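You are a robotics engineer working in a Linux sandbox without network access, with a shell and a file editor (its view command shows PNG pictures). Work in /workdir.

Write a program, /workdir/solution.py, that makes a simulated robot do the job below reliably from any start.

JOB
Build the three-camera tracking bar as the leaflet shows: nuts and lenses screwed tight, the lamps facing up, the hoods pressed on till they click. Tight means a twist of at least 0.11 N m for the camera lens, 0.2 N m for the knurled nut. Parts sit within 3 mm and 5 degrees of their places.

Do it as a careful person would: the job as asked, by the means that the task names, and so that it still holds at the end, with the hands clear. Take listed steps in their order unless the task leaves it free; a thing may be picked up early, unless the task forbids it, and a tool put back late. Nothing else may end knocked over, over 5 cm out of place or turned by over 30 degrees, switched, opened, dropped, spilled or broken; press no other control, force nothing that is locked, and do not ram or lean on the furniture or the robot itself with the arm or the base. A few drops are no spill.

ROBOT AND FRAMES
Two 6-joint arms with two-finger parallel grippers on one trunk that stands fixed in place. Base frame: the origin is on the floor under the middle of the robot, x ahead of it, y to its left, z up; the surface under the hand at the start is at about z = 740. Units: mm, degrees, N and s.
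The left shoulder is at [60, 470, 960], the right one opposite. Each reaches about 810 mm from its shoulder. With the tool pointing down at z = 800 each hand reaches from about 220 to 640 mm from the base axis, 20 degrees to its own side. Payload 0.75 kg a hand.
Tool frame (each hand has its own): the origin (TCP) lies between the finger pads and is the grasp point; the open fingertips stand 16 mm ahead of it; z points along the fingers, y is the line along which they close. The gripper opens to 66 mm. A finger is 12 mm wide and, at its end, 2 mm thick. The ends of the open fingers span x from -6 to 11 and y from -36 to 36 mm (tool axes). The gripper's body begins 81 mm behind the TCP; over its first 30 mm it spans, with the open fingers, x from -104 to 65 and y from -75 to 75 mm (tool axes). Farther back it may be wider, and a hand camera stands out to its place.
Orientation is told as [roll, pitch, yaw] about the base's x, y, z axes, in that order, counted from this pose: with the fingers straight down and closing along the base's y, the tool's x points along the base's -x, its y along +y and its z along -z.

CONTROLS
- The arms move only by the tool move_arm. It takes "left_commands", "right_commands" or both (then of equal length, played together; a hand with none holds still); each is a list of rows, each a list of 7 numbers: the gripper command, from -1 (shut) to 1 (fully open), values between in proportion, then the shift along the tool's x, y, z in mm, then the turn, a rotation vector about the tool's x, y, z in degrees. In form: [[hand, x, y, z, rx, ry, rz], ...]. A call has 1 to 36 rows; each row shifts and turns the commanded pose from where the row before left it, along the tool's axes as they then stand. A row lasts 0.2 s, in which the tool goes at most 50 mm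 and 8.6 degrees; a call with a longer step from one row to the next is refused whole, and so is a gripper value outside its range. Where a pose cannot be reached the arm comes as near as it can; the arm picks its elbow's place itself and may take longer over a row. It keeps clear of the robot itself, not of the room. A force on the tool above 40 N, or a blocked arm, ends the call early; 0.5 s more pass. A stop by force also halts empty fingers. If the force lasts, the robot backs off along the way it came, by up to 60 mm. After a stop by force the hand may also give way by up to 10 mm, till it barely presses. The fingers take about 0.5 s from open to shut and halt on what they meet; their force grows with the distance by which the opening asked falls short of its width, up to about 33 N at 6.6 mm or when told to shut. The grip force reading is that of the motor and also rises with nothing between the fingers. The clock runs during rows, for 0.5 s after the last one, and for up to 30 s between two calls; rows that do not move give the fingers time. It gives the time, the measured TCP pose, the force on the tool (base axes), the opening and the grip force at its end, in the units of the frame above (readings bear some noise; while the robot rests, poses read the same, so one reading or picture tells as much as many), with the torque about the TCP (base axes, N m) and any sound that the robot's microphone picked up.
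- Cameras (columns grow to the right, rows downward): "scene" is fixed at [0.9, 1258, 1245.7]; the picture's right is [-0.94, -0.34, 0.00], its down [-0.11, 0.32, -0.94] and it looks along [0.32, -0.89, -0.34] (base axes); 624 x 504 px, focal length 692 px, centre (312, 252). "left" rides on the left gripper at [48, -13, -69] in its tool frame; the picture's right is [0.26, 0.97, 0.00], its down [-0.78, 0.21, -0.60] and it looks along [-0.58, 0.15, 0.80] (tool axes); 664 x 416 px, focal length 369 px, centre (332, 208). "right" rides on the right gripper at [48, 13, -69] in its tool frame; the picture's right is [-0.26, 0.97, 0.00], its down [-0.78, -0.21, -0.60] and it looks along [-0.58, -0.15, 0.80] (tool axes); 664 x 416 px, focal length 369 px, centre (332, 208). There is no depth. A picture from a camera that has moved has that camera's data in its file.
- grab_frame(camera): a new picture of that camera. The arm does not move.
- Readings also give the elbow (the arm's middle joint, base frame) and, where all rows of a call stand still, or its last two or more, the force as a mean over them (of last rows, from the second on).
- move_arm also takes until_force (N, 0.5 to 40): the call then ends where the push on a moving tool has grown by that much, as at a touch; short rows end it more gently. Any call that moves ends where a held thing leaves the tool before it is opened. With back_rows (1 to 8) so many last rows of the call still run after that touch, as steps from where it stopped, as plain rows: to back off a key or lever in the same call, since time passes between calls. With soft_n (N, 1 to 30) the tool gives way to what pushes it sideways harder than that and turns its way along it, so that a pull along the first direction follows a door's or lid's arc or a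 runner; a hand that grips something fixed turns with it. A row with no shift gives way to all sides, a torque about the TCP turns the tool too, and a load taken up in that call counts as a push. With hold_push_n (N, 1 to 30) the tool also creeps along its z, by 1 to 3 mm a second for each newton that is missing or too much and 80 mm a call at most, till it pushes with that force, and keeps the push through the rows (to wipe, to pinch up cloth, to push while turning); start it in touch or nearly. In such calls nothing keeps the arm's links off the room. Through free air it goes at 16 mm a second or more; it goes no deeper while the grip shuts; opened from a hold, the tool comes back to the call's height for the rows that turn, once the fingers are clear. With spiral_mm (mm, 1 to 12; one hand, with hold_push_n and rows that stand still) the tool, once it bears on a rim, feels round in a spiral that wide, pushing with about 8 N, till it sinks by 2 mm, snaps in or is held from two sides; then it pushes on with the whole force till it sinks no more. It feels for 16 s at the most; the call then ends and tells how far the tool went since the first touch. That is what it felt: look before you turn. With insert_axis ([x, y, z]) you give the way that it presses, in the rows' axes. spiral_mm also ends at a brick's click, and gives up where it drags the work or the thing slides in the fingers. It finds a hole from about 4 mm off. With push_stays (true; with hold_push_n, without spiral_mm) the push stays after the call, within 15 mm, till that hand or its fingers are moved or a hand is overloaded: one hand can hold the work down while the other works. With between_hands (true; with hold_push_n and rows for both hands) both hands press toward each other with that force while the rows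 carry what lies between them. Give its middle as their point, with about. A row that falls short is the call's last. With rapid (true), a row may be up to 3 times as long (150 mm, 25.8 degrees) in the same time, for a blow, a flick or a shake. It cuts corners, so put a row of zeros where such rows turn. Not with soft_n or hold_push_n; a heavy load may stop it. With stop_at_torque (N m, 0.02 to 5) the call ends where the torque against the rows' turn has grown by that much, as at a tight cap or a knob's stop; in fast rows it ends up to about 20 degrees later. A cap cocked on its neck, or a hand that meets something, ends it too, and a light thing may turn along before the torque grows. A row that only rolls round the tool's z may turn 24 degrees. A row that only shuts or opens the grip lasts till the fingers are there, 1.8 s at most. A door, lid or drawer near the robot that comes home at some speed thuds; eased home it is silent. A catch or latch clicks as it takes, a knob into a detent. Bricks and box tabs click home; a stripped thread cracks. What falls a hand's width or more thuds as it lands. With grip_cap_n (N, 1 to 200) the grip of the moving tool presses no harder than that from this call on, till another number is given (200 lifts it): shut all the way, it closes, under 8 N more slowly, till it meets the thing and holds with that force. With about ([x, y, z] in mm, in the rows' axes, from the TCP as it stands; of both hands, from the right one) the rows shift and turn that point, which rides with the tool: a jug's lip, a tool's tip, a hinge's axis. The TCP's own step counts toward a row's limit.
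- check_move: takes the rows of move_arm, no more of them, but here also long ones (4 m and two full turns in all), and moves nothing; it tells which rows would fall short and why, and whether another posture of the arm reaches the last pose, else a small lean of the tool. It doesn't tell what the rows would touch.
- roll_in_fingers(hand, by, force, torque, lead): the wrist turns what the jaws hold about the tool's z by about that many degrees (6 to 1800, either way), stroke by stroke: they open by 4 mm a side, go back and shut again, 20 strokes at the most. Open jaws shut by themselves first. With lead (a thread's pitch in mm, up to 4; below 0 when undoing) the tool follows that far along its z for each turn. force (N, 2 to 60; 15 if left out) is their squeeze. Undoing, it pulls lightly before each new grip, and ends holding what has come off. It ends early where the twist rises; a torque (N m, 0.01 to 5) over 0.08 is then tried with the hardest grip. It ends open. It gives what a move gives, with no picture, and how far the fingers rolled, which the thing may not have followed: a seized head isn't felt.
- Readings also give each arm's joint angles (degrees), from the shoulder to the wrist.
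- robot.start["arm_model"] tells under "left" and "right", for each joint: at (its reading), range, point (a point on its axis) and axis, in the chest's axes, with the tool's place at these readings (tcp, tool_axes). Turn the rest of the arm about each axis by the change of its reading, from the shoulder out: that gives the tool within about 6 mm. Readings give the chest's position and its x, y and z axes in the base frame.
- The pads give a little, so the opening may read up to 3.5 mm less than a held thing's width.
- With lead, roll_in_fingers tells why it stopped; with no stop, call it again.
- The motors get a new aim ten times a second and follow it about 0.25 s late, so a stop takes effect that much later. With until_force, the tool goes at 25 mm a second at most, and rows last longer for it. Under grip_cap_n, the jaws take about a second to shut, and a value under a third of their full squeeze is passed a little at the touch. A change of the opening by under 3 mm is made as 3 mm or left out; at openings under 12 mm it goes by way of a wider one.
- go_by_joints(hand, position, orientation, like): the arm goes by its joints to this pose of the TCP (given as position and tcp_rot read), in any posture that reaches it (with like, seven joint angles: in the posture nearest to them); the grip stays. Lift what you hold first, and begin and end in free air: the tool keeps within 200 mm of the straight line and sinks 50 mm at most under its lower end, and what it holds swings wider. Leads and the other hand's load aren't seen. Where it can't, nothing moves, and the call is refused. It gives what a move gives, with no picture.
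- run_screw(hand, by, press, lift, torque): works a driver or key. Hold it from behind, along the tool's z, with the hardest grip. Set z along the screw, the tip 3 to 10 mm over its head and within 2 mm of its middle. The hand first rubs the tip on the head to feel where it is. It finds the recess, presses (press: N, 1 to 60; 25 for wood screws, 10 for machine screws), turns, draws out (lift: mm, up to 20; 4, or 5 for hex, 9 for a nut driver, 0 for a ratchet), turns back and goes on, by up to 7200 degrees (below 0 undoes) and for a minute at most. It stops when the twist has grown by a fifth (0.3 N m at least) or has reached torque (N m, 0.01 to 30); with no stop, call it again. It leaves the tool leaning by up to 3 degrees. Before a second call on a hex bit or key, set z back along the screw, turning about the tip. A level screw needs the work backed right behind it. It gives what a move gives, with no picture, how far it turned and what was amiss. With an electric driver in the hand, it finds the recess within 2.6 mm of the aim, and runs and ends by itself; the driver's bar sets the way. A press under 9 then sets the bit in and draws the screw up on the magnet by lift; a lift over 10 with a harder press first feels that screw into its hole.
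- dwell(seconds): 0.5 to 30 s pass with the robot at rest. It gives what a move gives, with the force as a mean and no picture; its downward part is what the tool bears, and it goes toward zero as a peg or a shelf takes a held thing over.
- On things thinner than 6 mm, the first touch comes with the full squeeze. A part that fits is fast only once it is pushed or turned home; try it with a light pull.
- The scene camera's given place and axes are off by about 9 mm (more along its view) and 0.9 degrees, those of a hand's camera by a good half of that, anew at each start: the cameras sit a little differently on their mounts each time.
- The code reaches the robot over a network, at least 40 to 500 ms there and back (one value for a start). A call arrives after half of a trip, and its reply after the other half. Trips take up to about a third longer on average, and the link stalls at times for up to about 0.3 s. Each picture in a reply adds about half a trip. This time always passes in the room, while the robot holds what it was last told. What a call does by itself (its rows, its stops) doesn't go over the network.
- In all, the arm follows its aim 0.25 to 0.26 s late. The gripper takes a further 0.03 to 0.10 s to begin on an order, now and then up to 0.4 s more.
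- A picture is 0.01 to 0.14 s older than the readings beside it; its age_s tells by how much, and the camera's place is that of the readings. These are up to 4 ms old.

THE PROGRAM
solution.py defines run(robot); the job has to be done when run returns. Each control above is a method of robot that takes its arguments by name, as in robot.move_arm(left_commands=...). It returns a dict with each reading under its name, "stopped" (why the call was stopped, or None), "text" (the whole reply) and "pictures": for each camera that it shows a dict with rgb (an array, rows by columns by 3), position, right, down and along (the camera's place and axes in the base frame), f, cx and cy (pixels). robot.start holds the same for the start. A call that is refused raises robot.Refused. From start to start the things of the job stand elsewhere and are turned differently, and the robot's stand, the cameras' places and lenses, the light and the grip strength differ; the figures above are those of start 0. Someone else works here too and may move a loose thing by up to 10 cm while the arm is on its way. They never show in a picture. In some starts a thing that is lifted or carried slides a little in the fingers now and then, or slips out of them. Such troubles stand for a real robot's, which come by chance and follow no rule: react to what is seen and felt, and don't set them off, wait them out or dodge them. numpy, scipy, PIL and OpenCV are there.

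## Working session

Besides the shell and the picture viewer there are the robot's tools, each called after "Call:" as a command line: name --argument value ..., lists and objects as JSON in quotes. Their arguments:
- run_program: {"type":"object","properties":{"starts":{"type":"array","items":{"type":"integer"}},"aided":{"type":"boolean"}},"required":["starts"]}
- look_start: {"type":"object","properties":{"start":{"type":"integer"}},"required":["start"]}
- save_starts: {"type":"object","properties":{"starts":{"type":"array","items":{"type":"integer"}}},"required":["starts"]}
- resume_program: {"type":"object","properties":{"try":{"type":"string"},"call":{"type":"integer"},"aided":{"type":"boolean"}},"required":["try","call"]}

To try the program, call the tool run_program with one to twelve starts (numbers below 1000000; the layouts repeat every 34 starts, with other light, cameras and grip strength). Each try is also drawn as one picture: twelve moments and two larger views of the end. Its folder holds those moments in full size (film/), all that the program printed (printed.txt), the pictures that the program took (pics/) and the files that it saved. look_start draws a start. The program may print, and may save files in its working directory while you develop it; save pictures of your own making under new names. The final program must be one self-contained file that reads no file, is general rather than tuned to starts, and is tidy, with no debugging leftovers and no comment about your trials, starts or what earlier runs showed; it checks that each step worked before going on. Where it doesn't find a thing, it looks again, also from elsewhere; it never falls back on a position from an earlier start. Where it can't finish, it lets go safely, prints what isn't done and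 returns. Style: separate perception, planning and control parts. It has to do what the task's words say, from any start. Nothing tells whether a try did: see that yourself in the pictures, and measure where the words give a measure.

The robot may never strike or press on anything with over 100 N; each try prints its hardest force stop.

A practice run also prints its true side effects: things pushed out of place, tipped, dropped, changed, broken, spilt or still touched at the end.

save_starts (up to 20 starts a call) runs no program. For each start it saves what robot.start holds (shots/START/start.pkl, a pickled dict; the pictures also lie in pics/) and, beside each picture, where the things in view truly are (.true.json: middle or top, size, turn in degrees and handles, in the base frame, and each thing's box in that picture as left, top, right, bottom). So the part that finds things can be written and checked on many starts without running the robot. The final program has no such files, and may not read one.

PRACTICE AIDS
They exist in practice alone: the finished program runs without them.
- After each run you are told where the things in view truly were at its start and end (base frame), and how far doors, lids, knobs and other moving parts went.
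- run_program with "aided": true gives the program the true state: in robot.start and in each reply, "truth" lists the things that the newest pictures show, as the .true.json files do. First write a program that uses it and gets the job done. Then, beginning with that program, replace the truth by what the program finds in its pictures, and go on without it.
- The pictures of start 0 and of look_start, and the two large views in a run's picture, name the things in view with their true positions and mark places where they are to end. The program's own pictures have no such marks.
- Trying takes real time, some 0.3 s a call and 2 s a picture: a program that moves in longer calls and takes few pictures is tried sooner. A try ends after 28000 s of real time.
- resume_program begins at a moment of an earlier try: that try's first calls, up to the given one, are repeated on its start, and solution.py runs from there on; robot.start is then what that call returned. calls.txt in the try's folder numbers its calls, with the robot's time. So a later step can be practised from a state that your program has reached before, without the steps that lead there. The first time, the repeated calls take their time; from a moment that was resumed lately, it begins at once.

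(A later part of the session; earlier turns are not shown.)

```bash
cd /workdir && wc -l src/*.py dev/*.py tools/*.py
```

```text
   117 src/a_geometry.py
    88 src/b_kinematics.py
   342 src/c_vision.py
   163 src/d_parts.py
   153 src/e_finding.py
   163 src/f_world.py
   455 src/g_plan.py
   235 src/h_arm.py
   281 src/i_skills.py
   141 src/j_job.py
    16 dev/an1.py
    57 dev/base.py
    37 dev/dv.py
     5 dev/e.py
   120 dev/exp.py
    73 dev/geo.py
    49 dev/geofit.py
    30 dev/gf.py
   135 dev/hooks.py
    31 dev/lab.py
    10 dev/plot.py
    43 dev/simplan.py
    23 dev/sv.py
    12 dev/t1.py
    15 dev/t2.py
    18 dev/t3.py
    27 dev/t4.py
    14 dev/t5.py
    53 dev/t6.py
     7 dev/t7.py
    13 dev/t8.py
    10 dev/u1.py
    20 dev/u2.py
    12 dev/u3.py
    23 dev/u4.py
    43 dev/u5.py
    11 dev/v1.py
    25 dev/v2.py
    18 dev/v3.py
    34 dev/v4.py
     6 dev/w1.py
     5 dev/x1.py
    18 dev/x2.py
    17 dev/x3.py
    19 dev/x4.py
    26 dev/x5.py
     5 dev/x6.py
    24 dev/x7.py
    20 dev/x8.py
    13 dev/x9.py
    13 dev/y1.py
     3 dev/y2.py
    19 dev/y3.py
    21 dev/y4.py
    11 tools/build.py
    30 tools/layouts.py
    16 tools/montage.py
  3388 total
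```

```bash
cd /workdir && cat src/a_geometry.py src/b_kinematics.py src/d_parts.py
```

```text
import copy
import itertools

import cv2
import numpy as np
from scipy import ndimage, optimize
from scipy.spatial.transform import Rotation


# ======================================================================================
# Geometry
# ======================================================================================

X, Y, Z = np.eye(3)
TOOL_DOWN = np.diag([-1.0, 1.0, -1.0])


def unit(v):
    v = np.asarray(v, float)
    return v / np.maximum(np.linalg.norm(v, axis=-1, keepdims=True), 1e-12)


def turn(rotvec):
    """Rotation matrix of a rotation vector (radians)."""
    return cv2.Rodrigues(np.asarray(rotvec, float).reshape(3))[0]


def turn_about(axis, degrees):
    return turn(unit(axis) * np.radians(degrees))


def rotvec_of(rotation):
    return Rotation.from_matrix(rotation).as_rotvec()


def turn_between(a, b):
    """Shortest rotation that takes direction a to direction b."""
    a, b = unit(a), unit(b)
    axis = np.cross(a, b)
    return turn(unit(axis) * np.arctan2(np.linalg.norm(axis), a @ b))


def angle_between(a, b):
    return float(np.degrees(np.arccos(np.clip(unit(a) @ unit(b), -1, 1))))


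def angle_about(axis, a, b):
    """The turn about a unit axis, in radians, that takes direction a toward direction b."""
    return np.arctan2(np.cross(a, b) @ axis, a @ b - (a @ axis) * (b @ axis))


def wrap(angle, period=360.0):
    return (angle + period / 2) % period - period / 2


def heading(v):
    return float(np.degrees(np.arctan2(v[1], v[0])))


def level(degrees):
    """Horizontal unit vector with this heading."""
    return np.array([np.cos(np.radians(degrees)), np.sin(np.radians(degrees)), 0.0])


def frame(rotation=None, position=(0, 0, 0)):
    pose = np.eye(4)
    if rotation is not None:
        pose[:3, :3] = rotation
    pose[:3, 3] = position
    return pose


def shift(x=0.0, y=0.0, z=0.0):
    return frame(None, (x, y, z))


def moved(pose, by):
    return frame(pose[:3, :3], pose[:3, 3] + by)


def inverse(pose):
    return frame(pose[:3, :3].T, -pose[:3, :3].T @ pose[:3, 3])


def carry(pose, points):
    return np.asarray(points, float) @ pose[:3, :3].T + pose[:3, 3]


def between(a, b, part):
    """The pose that far on the straight way from a to b."""
    return frame(a[:3, :3] @ turn(part * rotvec_of(a[:3, :3].T @ b[:3, :3])), a[:3, 3] + part * (b[:3, 3] - a[:3, 3]))


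def nudge(step):
    """Pose of a six-vector: shift in mm, then rotation vector in radians."""
    return frame(turn(step[3:]), step[:3])


def step_of(pose):
    return np.r_[pose[:3, 3], rotvec_of(pose[:3, :3])]


def adjoint(pose):
    """Takes a small step in the pose's own frame to the frame that the pose is given in."""
    rotation, (x, y, z) = pose[:3, :3], pose[:3, 3]
    cross = np.array([[0, -z, y], [z, 0, -x], [-y, x, 0]])
    return np.block([[rotation, cross @ rotation], [np.zeros((3, 3)), rotation]])


def spread(mm, degrees):
    """Covariance of a pose from standard deviations along and about its axes."""
    return np.diag(np.r_[np.broadcast_to(mm, 3), np.radians(np.broadcast_to(degrees, 3))] ** 2)


def nearest_rotation(matrix):
    u, _, vt = np.linalg.svd(matrix)
    return u @ vt
from a_geometry import *
# ======================================================================================
# Kinematics
# ======================================================================================

WRIST_TO_TCP = 200.0


class Chain:
    """The six joints of one arm, as the robot describes them. Angles are in radians."""

    def __init__(self, model, chest):
        self.listed = [i for i, axis in enumerate(model["axis"]) if np.any(axis)]
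        self.home = self.angles(model["at"])
        self.low, self.high = np.radians(model["range"])[self.listed].T
        self.points = carry(chest, np.array(model["point"])[self.listed])
        self.axes = unit(np.array(model["axis"])[self.listed] @ chest[:3, :3].T)
        self.tool = chest @ frame(nearest_rotation(np.array(model["tool_axes"]).T), model["tcp"])
        self.shoulder = self.points[1]

    def angles(self, readings):
        return np.radians(readings)[self.listed]

    def pose_and_jacobian(self, joints):
        rotation, position = np.eye(3), np.zeros(3)
        axes, points = np.empty((2, 6, 3))
        for i, angle in enumerate(joints - self.home):
            axes[i], points[i] = rotation @ self.axes[i], rotation @ self.points[i] + position
            rotation = rotation @ turn(self.axes[i] * angle)
            position = points[i] - rotation @ self.points[i]
        pose = frame(rotation, position) @ self.tool
        return pose, np.vstack([np.cross(axes, pose[:3, 3] - points).T, axes.T])

    def pose(self, joints):
        return self.pose_and_jacobian(joints)[0]

    def nearest(self, pose, joints):
        """The joint angles that come nearest to a pose, sought from the given ones."""
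        scale = np.repeat([1.0, WRIST_TO_TCP], 3)
        for _ in range(25):
            now, jacobian = self.pose_and_jacobian(joints)
            miss = scale * np.r_[pose[:3, 3] - now[:3, 3], rotvec_of(pose[:3, :3] @ now[:3, :3].T)]
            if np.linalg.norm(miss) < 0.01:
                break
            jacobian *= scale[:, None]
            step = np.linalg.solve(jacobian.T @ jacobian + 4 * np.eye(6), jacobian.T @ miss)
            joints = joints + step / max(1.0, np.abs(step).max() / 0.4)
        return joints

    def stretch(self, pose):
        """How far the wrist is from the shoulder with the tool at this pose."""
        return float(np.linalg.norm(pose[:3, 3] - WRIST_TO_TCP * pose[:3, 2] - self.shoulder))

    def posture(self, pose):
        """Joint angles for a pose with the elbow up and the wrist bent down, or None."""
        wrist = pose[:3, 3] - WRIST_TO_TCP * pose[:3, 2] - self.shoulder
        upper, fore = self.points[2] - self.points[1], self.points[4] - self.points[2]
        a, b, c = np.linalg.norm([upper, fore, wrist], axis=1)
        if not abs(a - b) < c < a + b:
            return None
        ahead, outward = np.cross(self.axes[1], Z), unit(wrist * (1, 1, 0))
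        rise = np.arcsin(wrist[2] / c)
        upper_rise = rise + np.arccos((a * a + c * c - b * b) / (2 * a * c))
        fore_rise = rise - np.arccos((b * b + c * c - a * a) / (2 * b * c))
        forearm = outward * np.cos(fore_rise) + Z * np.sin(fore_rise)
        joints = self.home.copy()
        joints[0] += angle_about(self.axes[0], ahead, outward)
        joints[1] += np.arctan2(upper[2], upper @ ahead) - upper_rise
        joints[2] += np.arctan2(fore[2], fore @ ahead) - fore_rise - (joints[1] - self.home[1])
        joints[3] = angle_about(forearm, -Z, pose[:3, 2]) * np.sign(self.axes[3] @ fore)
        joints[4] = np.radians(angle_between(forearm, pose[:3, 2]))
        now, jacobian = self.pose_and_jacobian(joints)
        joints[5] = wrap(joints[5] + angle_about(jacobian[3:, 5], now[:3, 0], pose[:3, 0]), 2 * np.pi)
        usable = joints[4] > np.radians(12) and abs(joints[3]) < np.radians(110) and self.allows(joints)
        return self.nearest(pose, joints) if usable else None

    def allows(self, joints, margin=np.radians([9, 2.5, 5, 9, 9, 9])):
        return bool(np.all(joints > self.low + margin) and np.all(joints < self.high - margin))


def orientation(roll, pitch, yaw):
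    """The tool's axes for angles as the robot tells them."""
    return Rotation.from_euler("xyz", (roll, pitch, yaw), degrees=True).as_matrix() @ TOOL_DOWN


def hand_axes(yaw, lean=0.0):
    """Tool axes with the hand camera facing along yaw, and the fingers leaning that way by lean."""
    return turn_about(Z, yaw) @ turn_about(Y, -lean) @ TOOL_DOWN
from c_vision import *
# ======================================================================================
# Perception: the parts' looks and measures (mm; a part's origin is the middle of its foot)
# ======================================================================================

STATIONS = (-160.0, 0.0, 160.0)          # pockets, along the chassis
STUDS = (-80.0, 80.0)
BOARDS = (-116.0, -44.0, 44.0, 116.0)    # green circuit boards


def chassis_shape():
    shape = Shape((RED, 1))
    shape.solid(Box((420.6, 68.6), 3.3, 11))
    shape.solid(Box((420.6, 68.6), 3.3, 15.3), Box((411, 58.8), -1, 99))
    shape.rectangle((420.6, 68.6), 15.3, slope=-1, gap=4)
    shape.rectangle((420.6, 68.6), 3.3, slope=1, gap=4)
    for x in STATIONS:
        shape.solid(Box(41.7, 11, 18.1, (x, 0)), Box(34.2, -1, 99, (x, 0)))
        shape.solid(Box(41.7, 11, 19.7, (x, 0)), Box(37.3, -1, 99, (x, 0)))
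        shape.rectangle(41.7, 19.7, (RED, -1), (x, 0), outline=None)
        shape.rectangle(34.2, 18.1, (RED, 1), (x, 0))
    for x in BOARDS:
        shape.rectangle((32.1, 24.3), 11.6, (GREEN, 1), (x, 0))
    for x in STUDS:
        shape.solid(Cylinder(14, 11, 40.5, (x, 0)))
        shape.solid(Cylinder(8.3, 11, 59, (x, 0)))
    return shape


def cover_shape():
    shape = Shape((LIGHT, -1))
    shape.solid(Box((410, 57.8), 0, 32.9))
    shape.rectangle((410, 57.8), 32.9, (ANY, 1), slope=-1, gap=4)
    shape.rectangle((410, 57.8), 0, slope=1, gap=4)
    shape.uprights((410, 57.8), 0, 32.9)
    for x in STATIONS:
        shape.solid(Cylinder(46.5, 32.9, 35.7, (x, 0)), Cylinder(44.4, 0, 99, (x, 0)))
        shape.circle(31.2, 33, (ANY, 1), (x, 0))
    for x in STUDS:
        shape.circle(9, 33, (LIGHT, -1), (x, 0), count=16)
    return shape


def camera_shape():
    shape = Shape((ANY, 1))
    shape.solid(Box(33.6, 0, 28.2))
    shape.solid(Box(31.6, 0, 29.4))
    shape.solid(Cylinder(19.8, 0, 35.8))
    shape.rectangle(33.6, 28.2, (ANY, 1), corner=3, slope=-1)
    shape.rectangle(33.6, 0.2, corner=3, slope=1)
    shape.circle(12.7, 37, (GLASS, 1))
    shape.circle(19.8, 35.8, (ANY, 1), count=24)
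    return shape


def nut_shape():
    shape = Shape((ANY, 1))
    shape.solid(Cylinder(26.5, 5.8, 15.6))
    shape.circle(26.5, 15.6, (ANY, 1), slope=-1)
    shape.circle(26.5, 5.8, slope=1)
    shape.circle(8.2, 16, (LIGHT, -1), count=20)
    shape.barrel(26.5, 6.8, 14.6, count=5)
    return shape


def lens_shape():
    shape = Shape((LIGHT, -1))
    shape.solid(Cylinder(26.8, 0.4, 33.7))
    shape.circle(26.8, 0.4, slope=1)
    shape.circle(26.8, 33.7, slope=-1)
    shape.barrel(26.8, 1, 12.7)
    shape.barrel(27.7, 17, 31)
    shape.circle(27.1, 13.9, (LIGHT, 1), slope=100, outline=None)
    shape.circle(27.1, 15.7, (LIGHT, 1), slope=-100, outline=None)
    shape.circle(20, 33.8, (BLUE, 1))
    return shape


def tube_shape(cue, outer, inner, height):
    shape = Shape((cue, 1))
    shape.solid(Cylinder(outer, 0, height), Cylinder(inner, -1, 99))
    shape.circle(outer, height, slope=-1, count=60)
    shape.circle(outer, 0, slope=1, count=60)
    shape.barrel(outer, 0, height)
    shape.circle(inner, height, (cue, 1), count=48, hole=True)
    shape.circle(inner, 0, slope=1, count=48, hole=True)
    return shape


def fingers_shape(opening):
    """The finger tips' outline in the tool frame."""
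    shape = Shape((LIGHT, -1))
    for side in (-1, 1):
        far, near = (np.array([x, side * opening / 2, 17.2]) for x in (-0.8, 9.1))
        outer = near + side * 2.17 * Y
        shape.line(far + 0.7 * X, near - 0.7 * X, (0, side, -1), (LIGHT, -1), gap=0.7)
        shape.line(far - Z / 2, far + 40 * np.array([-0.362, side * 0.1, -1]), (1, side, 0), (LIGHT, -1), gap=1.5)
        shape.line(outer - Z / 2, outer + 30 * np.array([0.195, side * 0.428, -1]), (-1, -side * 0.2, -0.3),
                   (LIGHT, -1), gap=1.5)
    return shape


FINGER_HULLS = (np.array([(-0.8, 0, 17.2), (9.1, 0, 17.2), (9.1, 2.2, 17.2), (-0.8, 2.2, 17.2),
                          (-22.5, 6, -43), (20.8, 4, -43), (20.8, 28, -43), (-22.5, 28, -43)]),
                np.array([(x, y, z) for x, z in ((20, -36), (28.5, -47), (28.5, -60), (-20, -60), (-20, -36))
                          for y in (5, 32)]))
HAND_HULL = np.array(list(itertools.product((-104, 75), (-75, 75), (-55, -300))))


def finger_hulls(tool, opening):
    return [carry(tool, (hull + opening / 2 * Y) * (1, side, 1)) for side in (-1, 1) for hull in FINGER_HULLS]


def red(picture):
    return picture.tints[RED] > 0.12


def green(picture):
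    return grown(picture.tints[GREEN] > 0.045, 1)


def slate(picture):
    return (picture.tints[BLUE] > 0.045) & (picture.light < 0.55)


def black(picture):
    return (picture.light < 0.42) & (np.abs(picture.tints).max(0) < 0.07)


def silver(picture):
    return (cv2.GaussianBlur(picture.tints[BLUE], (0, 0), 1) > 0.018) & (picture.light > 0.45)


def bare(picture):
    return (cv2.GaussianBlur(picture.tints[BLUE], (0, 0), 1) < 0.014) & (np.abs(picture.tints).max(0) < 0.05)


class Kind:
    """A kind of part.

    width is what the fingers close on, with their tips at the height tip over its foot. It looks the
    same after a turn by period (0: it is round), and can rest on the table at the tilts in rests.
    """

    def __init__(self, name, count, shape, colour, width, height, tip, period=0, rests=(0,)):
        self.name, self.count, self.shape, self.colour = name, count, shape, colour
        self.width, self.height, self.tip, self.period, self.rests = width, height, tip, period, rests
        self.long = period == 180

    def resting(self, place, yaw, tilt=0):
        """The pose of such a part with its middle over this place on the table."""
        rise = (self.width if tilt == 90 else self.height) / 2
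        return frame(turn_about(Z, yaw) @ turn_about(Y, tilt), (*place[:2], TABLE + rise)) @ shift(z=-self.height / 2)


CHASSIS = Kind("chassis", 1, chassis_shape(), red, 68.6, 15, 12.5, period=180)
COVER = Kind("cover", 1, cover_shape(), slate, 57.8, 33, 11, period=180)
CAMERA = Kind("camera", 3, camera_shape(), silver, 33.6, 37, 14, period=90)
NUT = Kind("nut", 2, nut_shape(), silver, 26.5, 16, 3)
LENS = Kind("lens", 3, lens_shape(), black, 27.2, 34, 15, rests=(90, 0))
RING = Kind("lamp ring", 3, tube_shape(GREEN, 42.6, 29.9, 9.5), green, 42.6, 9.5, 2.5)
HOOD = Kind("hood", 3, tube_shape(RED, 54.6, 47.2, 34.4), red, 54.6, 34.4, 14)
SMALL_KINDS = (HOOD, RING, LENS, CAMERA, NUT)
```

```bash
cd /workdir && cat src/c_vision.py src/e_finding.py
```

```text
from a_geometry import *
# ======================================================================================
# Perception: pictures, edge models and their fitting
# ======================================================================================

TABLE = 740.0
TABLE_NEAR, TABLE_FAR, TABLE_SIDE = 225.0, 790.0, 640.0    # the part of the table where things may lie

RED, GREEN, BLUE, LIGHT, ANY, GLASS = range(6)      # what changes across an edge; glass is bluer or darker
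CUE_STEP = np.array([0.10, 0.06, 0.05, 0.22, 0.10, 0.05])    # a clear change of each cue


def outside(excess):
    """Signed distance to a solid, from how far points lie beyond each pair of its faces."""
    return np.linalg.norm(np.maximum(excess, 0), axis=1) + np.minimum(excess.max(1), 0)


class Box:
    def __init__(self, size, bottom, top, at=(0.0, 0.0)):
        half = np.broadcast_to(size, 2) / 2
        self.low = np.r_[np.subtract(at, half), bottom]
        self.high = np.r_[np.add(at, half), top]

    def shifted(self, by):
        return Box((self.high - self.low)[:2], self.low[2] + by[2], self.high[2] + by[2],
                   (self.high + self.low)[:2] / 2 + by[:2])

    def span(self, eye, rays):
        """Where each ray from the eye enters and leaves, in lengths of the ray."""
        rays = np.where(np.abs(rays) < 1e-9, 1e-9, rays)
        a, b = (self.low - eye) / rays, (self.high - eye) / rays
        return np.minimum(a, b).max(1), np.maximum(a, b).min(1)

    def corners(self):
        return np.array(list(itertools.product(*zip(self.low, self.high))))

    def distance(self, points):
        return outside(np.maximum(self.low - points, points - self.high))


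class Cylinder:
    def __init__(self, diameter, bottom, top, at=(0.0, 0.0)):
        self.radius, self.bottom, self.top, self.at = diameter / 2, bottom, top, np.array(at, float)

    def shifted(self, by):
        return Cylinder(2 * self.radius, self.bottom + by[2], self.top + by[2], self.at + by[:2])

    def span(self, eye, rays):
        offset, flat = eye[:2] - self.at, rays[:, :2]
        a, b = np.maximum((flat ** 2).sum(1), 1e-12), flat @ offset
        root = b * b - a * (offset @ offset - self.radius ** 2)
        width = np.sqrt(np.maximum(root, 0))
        rise = np.where(np.abs(rays[:, 2]) < 1e-9, 1e-9, rays[:, 2])
        low, high = (self.bottom - eye[2]) / rise, (self.top - eye[2]) / rise
        enter = np.maximum((-b - width) / a, np.minimum(low, high))
        leave = np.minimum((-b + width) / a, np.maximum(low, high))
        return enter, np.where(root > 0, leave, enter - 1)

    def corners(self):
        return np.array([np.r_[self.at, z] + self.radius * level(angle)
                         for angle in range(0, 360, 30) for z in (self.bottom, self.top)])

    def distance(self, points):
        return outside(np.c_[np.linalg.norm(points[:, :2] - self.at, axis=1) - self.radius,
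                             np.maximum(self.bottom - points[:, 2], points[:, 2] - self.top)])


class Shape:
    """A part as the cameras see it: solids that hide things, and points along its edges.

    Each edge point has a tangent, a direction to its inner side, and two cues: one for when it
    is seen against the part itself and one for when it is on the outline. A cue is (channel,
    sign of the inner side), or None where that edge is of no use.
    """

    def __init__(self, outline):
        self.outline = outline
        self.solids, self.barrels = [], []
        self.points, self.tangents, self.inwards = np.zeros((3, 0, 3))
        self.cues = np.zeros((0, 4), int)

    def solid(self, body, *holes):
        self.solids.append((body, holes))

    def include(self, other, x, z):
        """Adds another shape, fitted at this place along and above this one's origin."""
        by = np.array([x, 0.0, z])
        self.solids += [(body.shifted(by), [hole.shifted(by) for hole in holes]) for body, holes in other.solids]
        self.barrels += [(radius, at + by[:2], heights + z, cues) for radius, at, heights, cues in other.barrels]
        self.points = np.vstack([self.points, other.points + by])
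        self.tangents = np.vstack([self.tangents, other.tangents])
        self.inwards = np.vstack([self.inwards, other.inwards])
        self.cues = np.vstack([self.cues, other.cues])

    def _cues(self, cue, outline, count):
        outline = self.outline if outline == "same" else outline
        return np.tile([*(cue or (-1, 0)), *(outline or (-1, 0))], (count, 1))

    def _add(self, points, tangents, inwards, cue, outline):
        self.points = np.vstack([self.points, points])
        self.tangents = np.vstack([self.tangents, np.broadcast_to(tangents, points.shape)])
        self.inwards = np.vstack([self.inwards, np.broadcast_to(inwards, points.shape)])
        self.cues = np.vstack([self.cues, self._cues(cue, outline, len(points))])

    def line(self, a, b, inward, cue=None, outline="same", gap=2.5):
        a, b = np.array(a, float), np.array(b, float)
        count = max(2, round(np.linalg.norm(b - a) / gap))
        part = (np.arange(count)[:, None] + 0.5) / count
        self._add(a + part * (b - a), unit(b - a), unit(inward), cue, outline)

    def rectangle(self, size, z, cue=None, at=(0, 0), slope=0.0, corner=1.0, **options):
        half, middle = np.broadcast_to(size, 2) / 2, np.r_[at, z]
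        for out, along, reach, length in ((X, Y, *half), (Y, X, *half[::-1])):
            for side in (-1, 1):
                mid, arm = middle + side * reach * out, (length - corner) * along
                self.line(mid - arm, mid + arm, slope * Z - side * out, cue, **options)

    def uprights(self, size, bottom, top, cue=None, **options):
        half = np.broadcast_to(size, 2) / 2
        for sx, sy in ((1, 1), (1, -1), (-1, 1), (-1, -1)):
            x, y = half * (sx, sy)
            self.line((x, y, bottom), (x, y, top), (-sx, -sy, 0), cue, **options)

    def circle(self, diameter, z, cue=None, at=(0, 0), slope=0.0, outline="same", count=40, hole=False):
        angle = np.arange(count) * 2 * np.pi / count
        out = np.c_[np.cos(angle), np.sin(angle), np.zeros(count)]
        self._add(np.r_[at, z] + out * diameter / 2, np.cross(Z, out), unit(slope * Z + (out if hole else -out)),
                  cue, outline)

    def barrel(self, diameter, bottom, top, cue=None, at=(0, 0), outline="same", count=8):
        heights = bottom + (np.arange(count) + 0.5) / count * (top - bottom)
        self.barrels.append((diameter / 2, np.array(at, float), heights, self._cues(cue, outline, count)))

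    def blocks(self, eye, rays, before=np.inf):
        """Which rays from the eye (in the part's frame) meet it before that length."""
        blocked = np.zeros(len(rays), bool)
        for body, holes in self.solids:
            enter, leave = body.span(eye, rays)
            enter, leave = np.maximum(enter, 0), np.minimum(leave, before)
            hit = leave > enter
            for hole in holes if hit.any() else ():
                hole_enter, hole_leave = hole.span(eye, rays)
                hit &= ~((hole_enter <= enter + 1e-6) & (hole_leave >= leave - 1e-6))
            blocked |= hit
        return blocked

    def distance(self, points):
        return np.min([body.distance(points) for body, _ in self.solids], axis=0)

    def seen_from(self, eye):
        """The visible edge points: (points, tangents, inward directions, channels, signs)."""
        lists = [[self.points], [self.tangents], [self.inwards], [self.cues]]
        for radius, at, heights, cues in self.barrels:
            offset = eye[:2] - at
            distance = np.linalg.norm(offset)
            for side in (-1, 1) if distance > 1.05 * radius else ():
                out = level(heading(offset) + side * np.degrees(np.arccos(radius / distance)))
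                points = np.r_[at, 0] + radius * out + heights[:, None] * Z
                for collected, new in zip(lists, (points, Z + 0 * points, 0 * points - out, cues)):
                    collected.append(new)
        points, tangents, inwards, cues = map(np.vstack, lists)
        rays = points - eye
        across = unit(np.cross(rays, tangents))
        across *= np.sign((across * inwards).sum(1, keepdims=True) + 1e-9)
        short = 1 - 0.4 / np.linalg.norm(rays, axis=1)
        visible = ~self.blocks(eye, rays - 0.1 * across, short)
        on_outline = ~self.blocks(eye, rays - 0.6 * across)
        cue = np.where(on_outline[:, None], cues[:, 2:], cues[:, :2])
        keep = visible & (cue[:, 0] >= 0)
        return points[keep], tangents[keep], across[keep], cue[keep, 0], cue[keep, 1]


def over_table(points, margin=0.0):
    x, y = points[..., 0], points[..., 1]
    return (x > TABLE_NEAR + margin) & (x < TABLE_FAR - margin) & (np.abs(y) < TABLE_SIDE - margin)


def grown(mask, margin):
    return cv2.dilate(mask.astype(np.uint8), cv2.getStructuringElement(cv2.MORPH_ELLIPSE, (2 * margin + 1,) * 2)) > 0


def camera_pose(shot):
    return frame(nearest_rotation(np.array([shot["right"], shot["down"], shot["along"]], float).T), shot["position"])


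class Picture:
    """One picture of a hand camera, in colours relative to the table's, and the camera's true pose."""

    def __init__(self, shot, pose, hulls=()):
        """hulls are the corners, in the base frame, of things that ride along in front of the camera."""
        self.f, self.centre = shot["f"], np.array([shot["cx"], shot["cy"]]) - 0.5
        self.height, self.width = shot["rgb"].shape[:2]
        self.pose = pose
        self.free = ~self.covered(hulls, 5)
        self.colour = cv2.GaussianBlur(np.float32(shot["rgb"] / self.table_colour(shot["rgb"])), (0, 0), 0.8)
        self.layers = self.colour @ np.float32([(1, -0.5, -0.5), (-0.5, 1, -0.5), (-0.5, -0.5, 1), (1, 1, 1)]).T
        self.light = self.layers[..., LIGHT] / 3
        self.tints = self.layers[..., :3].transpose(2, 0, 1) / (3 * self.light + 0.25)

    def placed(self, pose):
        """This picture, with a better knowledge of the camera's pose."""
        self.pose = pose
        return self

    def table_colour(self, rgb):
        """The colour of the bare table: the largest light area where the table should be."""
        rows, columns = np.mgrid[:self.height:4, :self.width:4].reshape(2, -1)
        free = self.free[rows, columns]
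        placed = free & over_table(self.on_plane(np.c_[columns, rows], TABLE), 100)
        pixels = rgb[rows, columns][placed if placed.sum() > 500 else free] + 1.0
        return np.median(pixels[pixels[:, 1] > 0.75 * np.percentile(pixels[:, 1], 93)], axis=0)

    def covered(self, hulls, margin=0):
        """The pixels that these convex bodies cover, each given by its corners."""
        mask = np.zeros((self.height, self.width), np.uint8)
        for hull in hulls:
            corners = carry(inverse(self.pose), hull)
            near, far = corners[corners[:, 2] < 3], corners[corners[:, 2] >= 3]
            cuts = [a + (b - a) * (3 - a[2]) / (b[2] - a[2]) for a in near for b in far]
            if len(far):
                pixels = self.pixels(np.vstack([far] + cuts)).round().astype(np.int32)
                cv2.fillConvexPoly(mask, cv2.convexHull(pixels), 1)
        return grown(mask, margin)

    def on_plane(self, pixels, z):
        """Where the rays through these pixels meet a level plane."""
        rays = self.rays(pixels) @ self.pose[:3, :3].T
        return self.pose[:3, 3] + rays * (z - self.pose[2, 3]) / np.minimum(rays[..., 2:], -1e-3)

    def pixels_of(self, points):
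        return self.pixels(carry(inverse(self.pose), points))

    def pixels(self, points):
        """Pixels of points given in the camera's frame."""
        return points[..., :2] / np.maximum(points[..., 2:], 1e-3) * self.f + self.centre

    def rays(self, pixels):
        pixels = np.asarray(pixels, float)
        return np.concatenate([(pixels - self.centre) / self.f, np.ones_like(pixels[..., :1])], -1)

    def usable(self, pixels):
        column, row = np.round(pixels).astype(int).T
        inside = (column >= 3) & (column < self.width - 3) & (row >= 3) & (row < self.height - 3)
        return inside & self.free[row.clip(0, self.height - 1), column.clip(0, self.width - 1)]

    def sample(self, pixels):
        pixels = pixels.astype(np.float32)
        return cv2.remap(self.layers, pixels[..., 0], pixels[..., 1], cv2.INTER_LINEAR, borderMode=cv2.BORDER_REPLICATE)


class Edges:
    """The edges of a shape as they fall in a picture, with the shape at a pose in the camera's frame."""

    def __init__(self, picture, shape, pose, hidden_by=()):
        points, tangents, inwards, channels, signs = shape.seen_from(inverse(pose)[:3, 3])
        seen = carry(pose, points)
        pixels = picture.pixels(seen)
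        keep = (seen[:, 2] > 20) & picture.usable(pixels.clip(-9, 9999))
        for other, other_pose in hidden_by:
            back = inverse(other_pose)
            keep &= ~other.blocks(back[:3, 3], seen @ back[:3, :3].T, 0.99)
        along = unit(picture.pixels(carry(pose, points + 0.1 * tangents)) - pixels)
        inner = picture.pixels(carry(pose, points + 0.1 * inwards)) - pixels
        normals = along[:, ::-1] * (1, -1)
        normals *= np.sign((normals * inner).sum(1, keepdims=True) + 1e-12)
        self.picture, self.points, self.pixels = picture, points[keep], pixels[keep]
        self.normals, self.channels, self.signs = normals[keep], channels[keep], signs[keep]
        self.share, self.pixels_per_mm = keep.sum() / max(len(keep), 1), picture.f / seen[keep, 2]

    def strengths(self, reach):
        """How clear an edge of the right kind is at each whole pixel along each normal."""
        steps = np.arange(-reach - 1, reach + 2)
        line = self.pixels[:, None] + steps[None, :, None] * self.normals[:, None]
        side = self.normals[:, None, ::-1] * (1, -1)
        profiles = sum(self.picture.sample(line + k * side) for k in (-1.2, 0, 1.2)).transpose(2, 0, 1) / 3
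        brightness = ndimage.uniform_filter1d(profiles[LIGHT], 15, axis=1, mode="nearest")[:, 1:-1] + 0.25
        slopes = (profiles[..., 2:] - profiles[..., :-2]) / brightness
        mixed = np.sqrt(9 * (slopes[:3] ** 2).sum(0) + slopes[3] ** 2)
        glass = np.maximum(slopes[BLUE], -0.3 * slopes[LIGHT])
        slopes = np.concatenate([slopes, [mixed, glass]])[self.channels, np.arange(len(line))]
        return slopes * (self.signs / CUE_STEP[self.channels])[:, None]

    def match(self, reach):
        """Offset along each normal to the likeliest edge, and that edge's strength."""
        strength = self.strengths(reach + 1)
        left, mid, right = strength[:, :-2], strength[:, 1:-1], strength[:, 2:]
        steps = np.arange(-reach, reach + 1)
        merit = np.where((mid >= left) & (mid > right), np.sqrt(mid.clip(0, 3)), 0)
        best = (merit * np.exp(-(steps / reach) ** 2)).argmax(1)
        left, mid, right, merit = (a[np.arange(len(best)), best] for a in (left, mid, right, merit))
        offsets = steps[best] + ((left - right) / np.minimum(left - 2 * mid + right, -1e-6) / 2).clip(-0.5, 0.5)
        open_view = self.picture.usable(self.pixels + offsets[:, None] * self.normals)
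        return offsets, merit ** 2 * open_view

    def best_slide(self, reach, step=2):
        """The shift in the picture, up to reach pixels, at which most edges fall on edges."""
        strength = ndimage.maximum_filter1d(self.strengths(int(1.42 * reach) + 2).clip(0, 1), step + 1, axis=1)
        steps = np.arange(-reach, reach + 1, step)
        slides = np.stack(np.meshgrid(steps, steps), -1).reshape(-1, 2)
        index = np.round(self.normals @ slides.T).astype(int) + strength.shape[1] // 2
        merit = np.take_along_axis(strength, index, 1).mean(0)
        return slides[(merit * (1 - 0.1 * (slides ** 2).sum(1) / reach ** 2)).argmax()]

    def jacobian(self, pose):
        """Where the points fall along their normals at this pose, and how a step of it moves them."""
        seen = carry(pose, self.points)
        offsets = ((self.picture.pixels(seen) - self.pixels) * self.normals).sum(1)
        slope = np.c_[self.normals, -(self.normals * seen[:, :2]).sum(1) / seen[:, 2]]
        slope = (slope * self.picture.f / seen[:, 2:]) @ pose[:3, :3]
        return offsets, np.hstack([slope, np.cross(self.points, slope)])


class Fit:
    """A shape's fitted pose. Of its edge points, count (a share of all) are in view, and support agree."""

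    def __init__(self, pose, information=None, support=0.0, count=0, share=0.0):
        self.pose, self.support, self.count, self.share = pose, support, count, share
        self.information = np.zeros((6, 6)) if information is None else information


def fit_shape(picture, shape, guess, doubt, slide=0, reaches=(8, 5, 3, 3), hidden_by=()):
    """Fits a shape's edges to a picture. guess is in the camera's frame, doubt its covariance."""
    pose, prior = guess, np.linalg.inv(doubt)
    for round_, reach in enumerate(((slide,) if slide else ()) + tuple(reaches)):
        edges = Edges(picture, shape, pose, hidden_by)
        if len(edges.points) < 12:
            return Fit(guess)
        if slide and round_ == 0:
            wanted, clear = edges.normals @ edges.best_slide(slide), np.ones(len(edges.points))
        else:
            wanted, clear = edges.match(reach)
        trust = clear.clip(0, 1) * (clear > 0.2) * min(1.0, 60 / len(clear))
        for scale in (reach, reach / 2, reach / 3, reach / 4):
            offsets, jacobian = edges.jacobian(pose)
            miss = wanted - offsets
            weights = trust / (1 + (miss / scale) ** 2) ** 2
            information = jacobian.T @ (jacobian * weights[:, None])
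            pull = jacobian.T @ (weights * miss) + prior @ step_of(inverse(pose) @ guess)
            pose = pose @ nudge(np.linalg.solve(information + prior, pull))
    near = np.abs(wanted - edges.jacobian(pose)[0]) < np.maximum(1.3, 0.45 * edges.pixels_per_mm)
    agreed = near * (2 * clear).clip(0, 1)
    return Fit(pose, information, float(agreed.mean()), len(agreed), edges.share)
from b_kinematics import *
from d_parts import *
# ======================================================================================
# Perception: finding things in a picture
# ======================================================================================

GOOD_SUPPORT = 0.66


def on_table(x, y, yaw):
    return frame(turn_about(Z, yaw), (x, y, TABLE))


def blobs(mask, least=12):
    """Middle, area and mask of each connected patch."""
    count, labels, stats, middles = cv2.connectedComponentsWithStats(mask.astype(np.uint8))
    return [(middles[i], stats[i, cv2.CC_STAT_AREA], labels == i) for i in range(1, count)
            if stats[i, cv2.CC_STAT_AREA] >= least]


def outline(picture, shape, pose, margin=0):
    """The pixels that a shape covers, holes included."""
    return picture.covered([carry(pose, body.corners()) for body, _ in shape.solids], margin)


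def sight(picture, shape, guess, doubt, axes=np.eye(3), slide=0.0, hidden_by=(), reaches=(8, 5, 3, 3)):
    """Fits a shape near a pose; guess and result are in the base frame, doubt is along axes, slide in mm."""
    back, own = inverse(picture.pose), np.kron(np.eye(2), guess[:3, :3].T @ axes)
    distance = max(shape.distance(inverse(back @ guess)[None, :3, 3])[0], 60)
    reaches = [round(reach * max(1, 110 / distance)) for reach in reaches]
    fit = fit_shape(picture, shape, back @ guess, own @ doubt @ own.T, int(slide * picture.f / distance), reaches,
                    [(other, back @ pose) for other, pose in hidden_by])
    fit.pose, fit.distance = picture.pose @ fit.pose, distance
    return fit


def resting_poses(kind, place):
    for tilt in kind.rests:
        for yaw in range(0, 360, 45) if tilt == 90 else range(0, max(kind.period, 1), 30):
            yield kind.resting(place, yaw, tilt)


def find_small(picture, kind, wanted, hidden_by):
    """Fits a part of this kind to each patch of its colour among the wanted pixels."""
    for middle, area, patch in blobs(kind.colour(picture) & wanted, 40):
        place = picture.on_plane(middle, TABLE + kind.height * (0.85 if kind.colour is silver else 0.5))
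        distance = np.linalg.norm(place - picture.pose[:3, 3])
        size = area * (distance / picture.f / kind.width) ** 2
        if not (over_table(place) and distance < 520 and 0.2 < size < 3.5):
            continue
        fit = max((sight(picture, kind.shape, guess, spread((8, 8, 2), (0.4, 0.4, 25)), slide=14, hidden_by=hidden_by)
                   for guess in resting_poses(kind, place)), key=lambda fit: fit.support * min(fit.share, 0.7))
        inside = outline(picture, kind.shape, fit.pose, 2)
        around = grown(inside, 10) & ~inside & wanted
        if (fit.support > GOOD_SUPPORT and fit.share > 0.6 and inside[patch].mean() > 0.7
                and bare(picture)[around].sum() > 0.6 * around.sum()):
            yield fit


def find_long(picture, shape, colour, height, wanted, hidden_by):
    """Fits the cover or the bar to a long patch of its colour, of which one end must be in view."""
    length, fits = np.ptp(shape.points[:, 0]), []
    for _, _, patch in blobs(colour(picture) & wanted, 1500):
        points = picture.on_plane(np.argwhere(patch)[::5, ::-1], TABLE + height)
        if over_table(points).mean() < 0.8:
            continue
        middle, sides, angle = cv2.minAreaRect(np.float32(points[:, :2]))
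        pose = on_table(*middle, 90 + wrap(angle + 90 * (sides[1] > sides[0]) - 90, 180))
        for end in (-1, 1) if 130 < max(sides) < length + 90 else ():
            fits.append(sight(picture, shape, pose @ shift(x=end * (length - max(sides)) / 2),
                              spread((12, 12, 2), (0.4, 0.4, 6)), slide=20, hidden_by=hidden_by,
                              reaches=(12, 8, 5, 3, 3)))
    fits = [fit for fit in fits if fit.support > 0.82 and fit.share > 0.4]
    return max(fits, key=lambda fit: fit.support ** 3 * fit.share, default=None)


def find_chassis(picture):
    """Fits the bare chassis from pairs of its green boards; needs only a rough camera pose."""
    eye, fits = picture.pose[:3, 3], []
    boards = [picture.on_plane(middle, TABLE + 11.6)
              for middle, _, patch in blobs((picture.tints[GREEN] > 0.08) & picture.free, 40)
              if red(picture)[grown(patch, 5) & ~patch].mean() > 0.2]
    for a, b in itertools.combinations(sorted(boards, key=lambda point: point[1]), 2):
        for first, second in zip(BOARDS, BOARDS[1:]):
            scale = (second - first) / np.linalg.norm(b - a)
            if 0.8 < scale < 1.25:
                guess = frame(turn_about(Z, heading(b - a)), eye + scale * (a - eye)) @ shift(-first, 0, -11.6)
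                fits.append(fit_shape(picture, CHASSIS.shape, inverse(picture.pose) @ guess,
                                      spread(15, 5), reaches=(14, 9, 5, 3, 3)))
    fits = [fit for fit in fits if fit.support > 0.75 and fit.count > 150]
    return max(fits, key=lambda fit: fit.support ** 3 * fit.count, default=None)


def find_fingers(picture, mount, opening):
    """Fits the finger tips, which tells how the camera really sits on the hand."""
    picture = copy.copy(picture)
    picture.free = np.ones_like(picture.free)
    doubt = adjoint(mount) @ spread((4, 4, 8), 0.3) @ adjoint(mount).T
    fit = fit_shape(picture, fingers_shape(opening), inverse(mount), doubt, reaches=(60, 40, 25, 12, 6, 3, 3))
    return fit if fit.support > 0.8 else None


def misfit(fit, pose, noise):
    """How far a pose in the camera's frame is from a fit, in standard deviations."""
    covariance = np.linalg.inv(4 * fit.information + 1e-6 * np.eye(6)) + noise
    return np.linalg.solve(np.linalg.cholesky(covariance), step_of(inverse(fit.pose) @ pose))


class Calibration:
    """What an arm's readings leave out: each joint's offset and the camera's true place on the hand."""

    def __init__(self, chain, given_mount):
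        self.chain, self.given_mount = chain, given_mount
        self.finger_fits, self.sightings = [], []
        self.set(np.zeros(12))

    DOUBT = np.r_[np.radians([1.2, 0.8, 0.8, 3, 1.5, 4]), 4, 4, 8, np.radians([0.35] * 3)]

    def set(self, values):
        self.values, self.offsets, self.mount = values, values[:6], self.given_mount @ nudge(values[6:])

    def tool(self, joints):
        return self.chain.pose(joints + self.offsets)

    def misfits(self, places):
        """All misfits of this arm's pictures, with the chassis at these places."""
        found = [self.values / self.DOUBT]
        found += [misfit(fit, inverse(self.mount), spread(0.3, 0.1)) for fit in self.finger_fits]
        for joints, fit, place in self.sightings:
            lever = adjoint(inverse(self.mount @ fit.pose))
            seen = inverse(self.tool(joints) @ self.mount) @ places[place]
            found.append(misfit(fit, seen, lever @ spread(0.7, 0.25) @ lever.T))
        return np.concatenate(found)


def calibrate(calibrations):
    """Adjusts the arms' calibrations together, so that all their views of the chassis agree."""
    starts = {}
    for calibration in calibrations:
        for joints, fit, place in calibration.sightings:
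            pose = calibration.tool(joints) @ calibration.mount @ fit.pose
            starts[place] = (*pose[:2, 3], heading(pose[:3, 0]))
    scale = np.r_[np.tile(Calibration.DOUBT, len(calibrations)), np.ones(3 * len(starts))]

    def misfits(values):
        own, shared = np.split(values * scale, [12 * len(calibrations)])
        places = {place: on_table(*value) for place, value in zip(starts, shared.reshape(-1, 3))}
        for calibration, value in zip(calibrations, own.reshape(-1, 12)):
            calibration.set(value)
        return np.concatenate([calibration.misfits(places) for calibration in calibrations])

    values = np.concatenate([calibration.values for calibration in calibrations] + list(starts.values())) / scale
    return misfits(optimize.least_squares(misfits, values, loss="soft_l1", f_scale=2.0, max_nfev=20).x)
```

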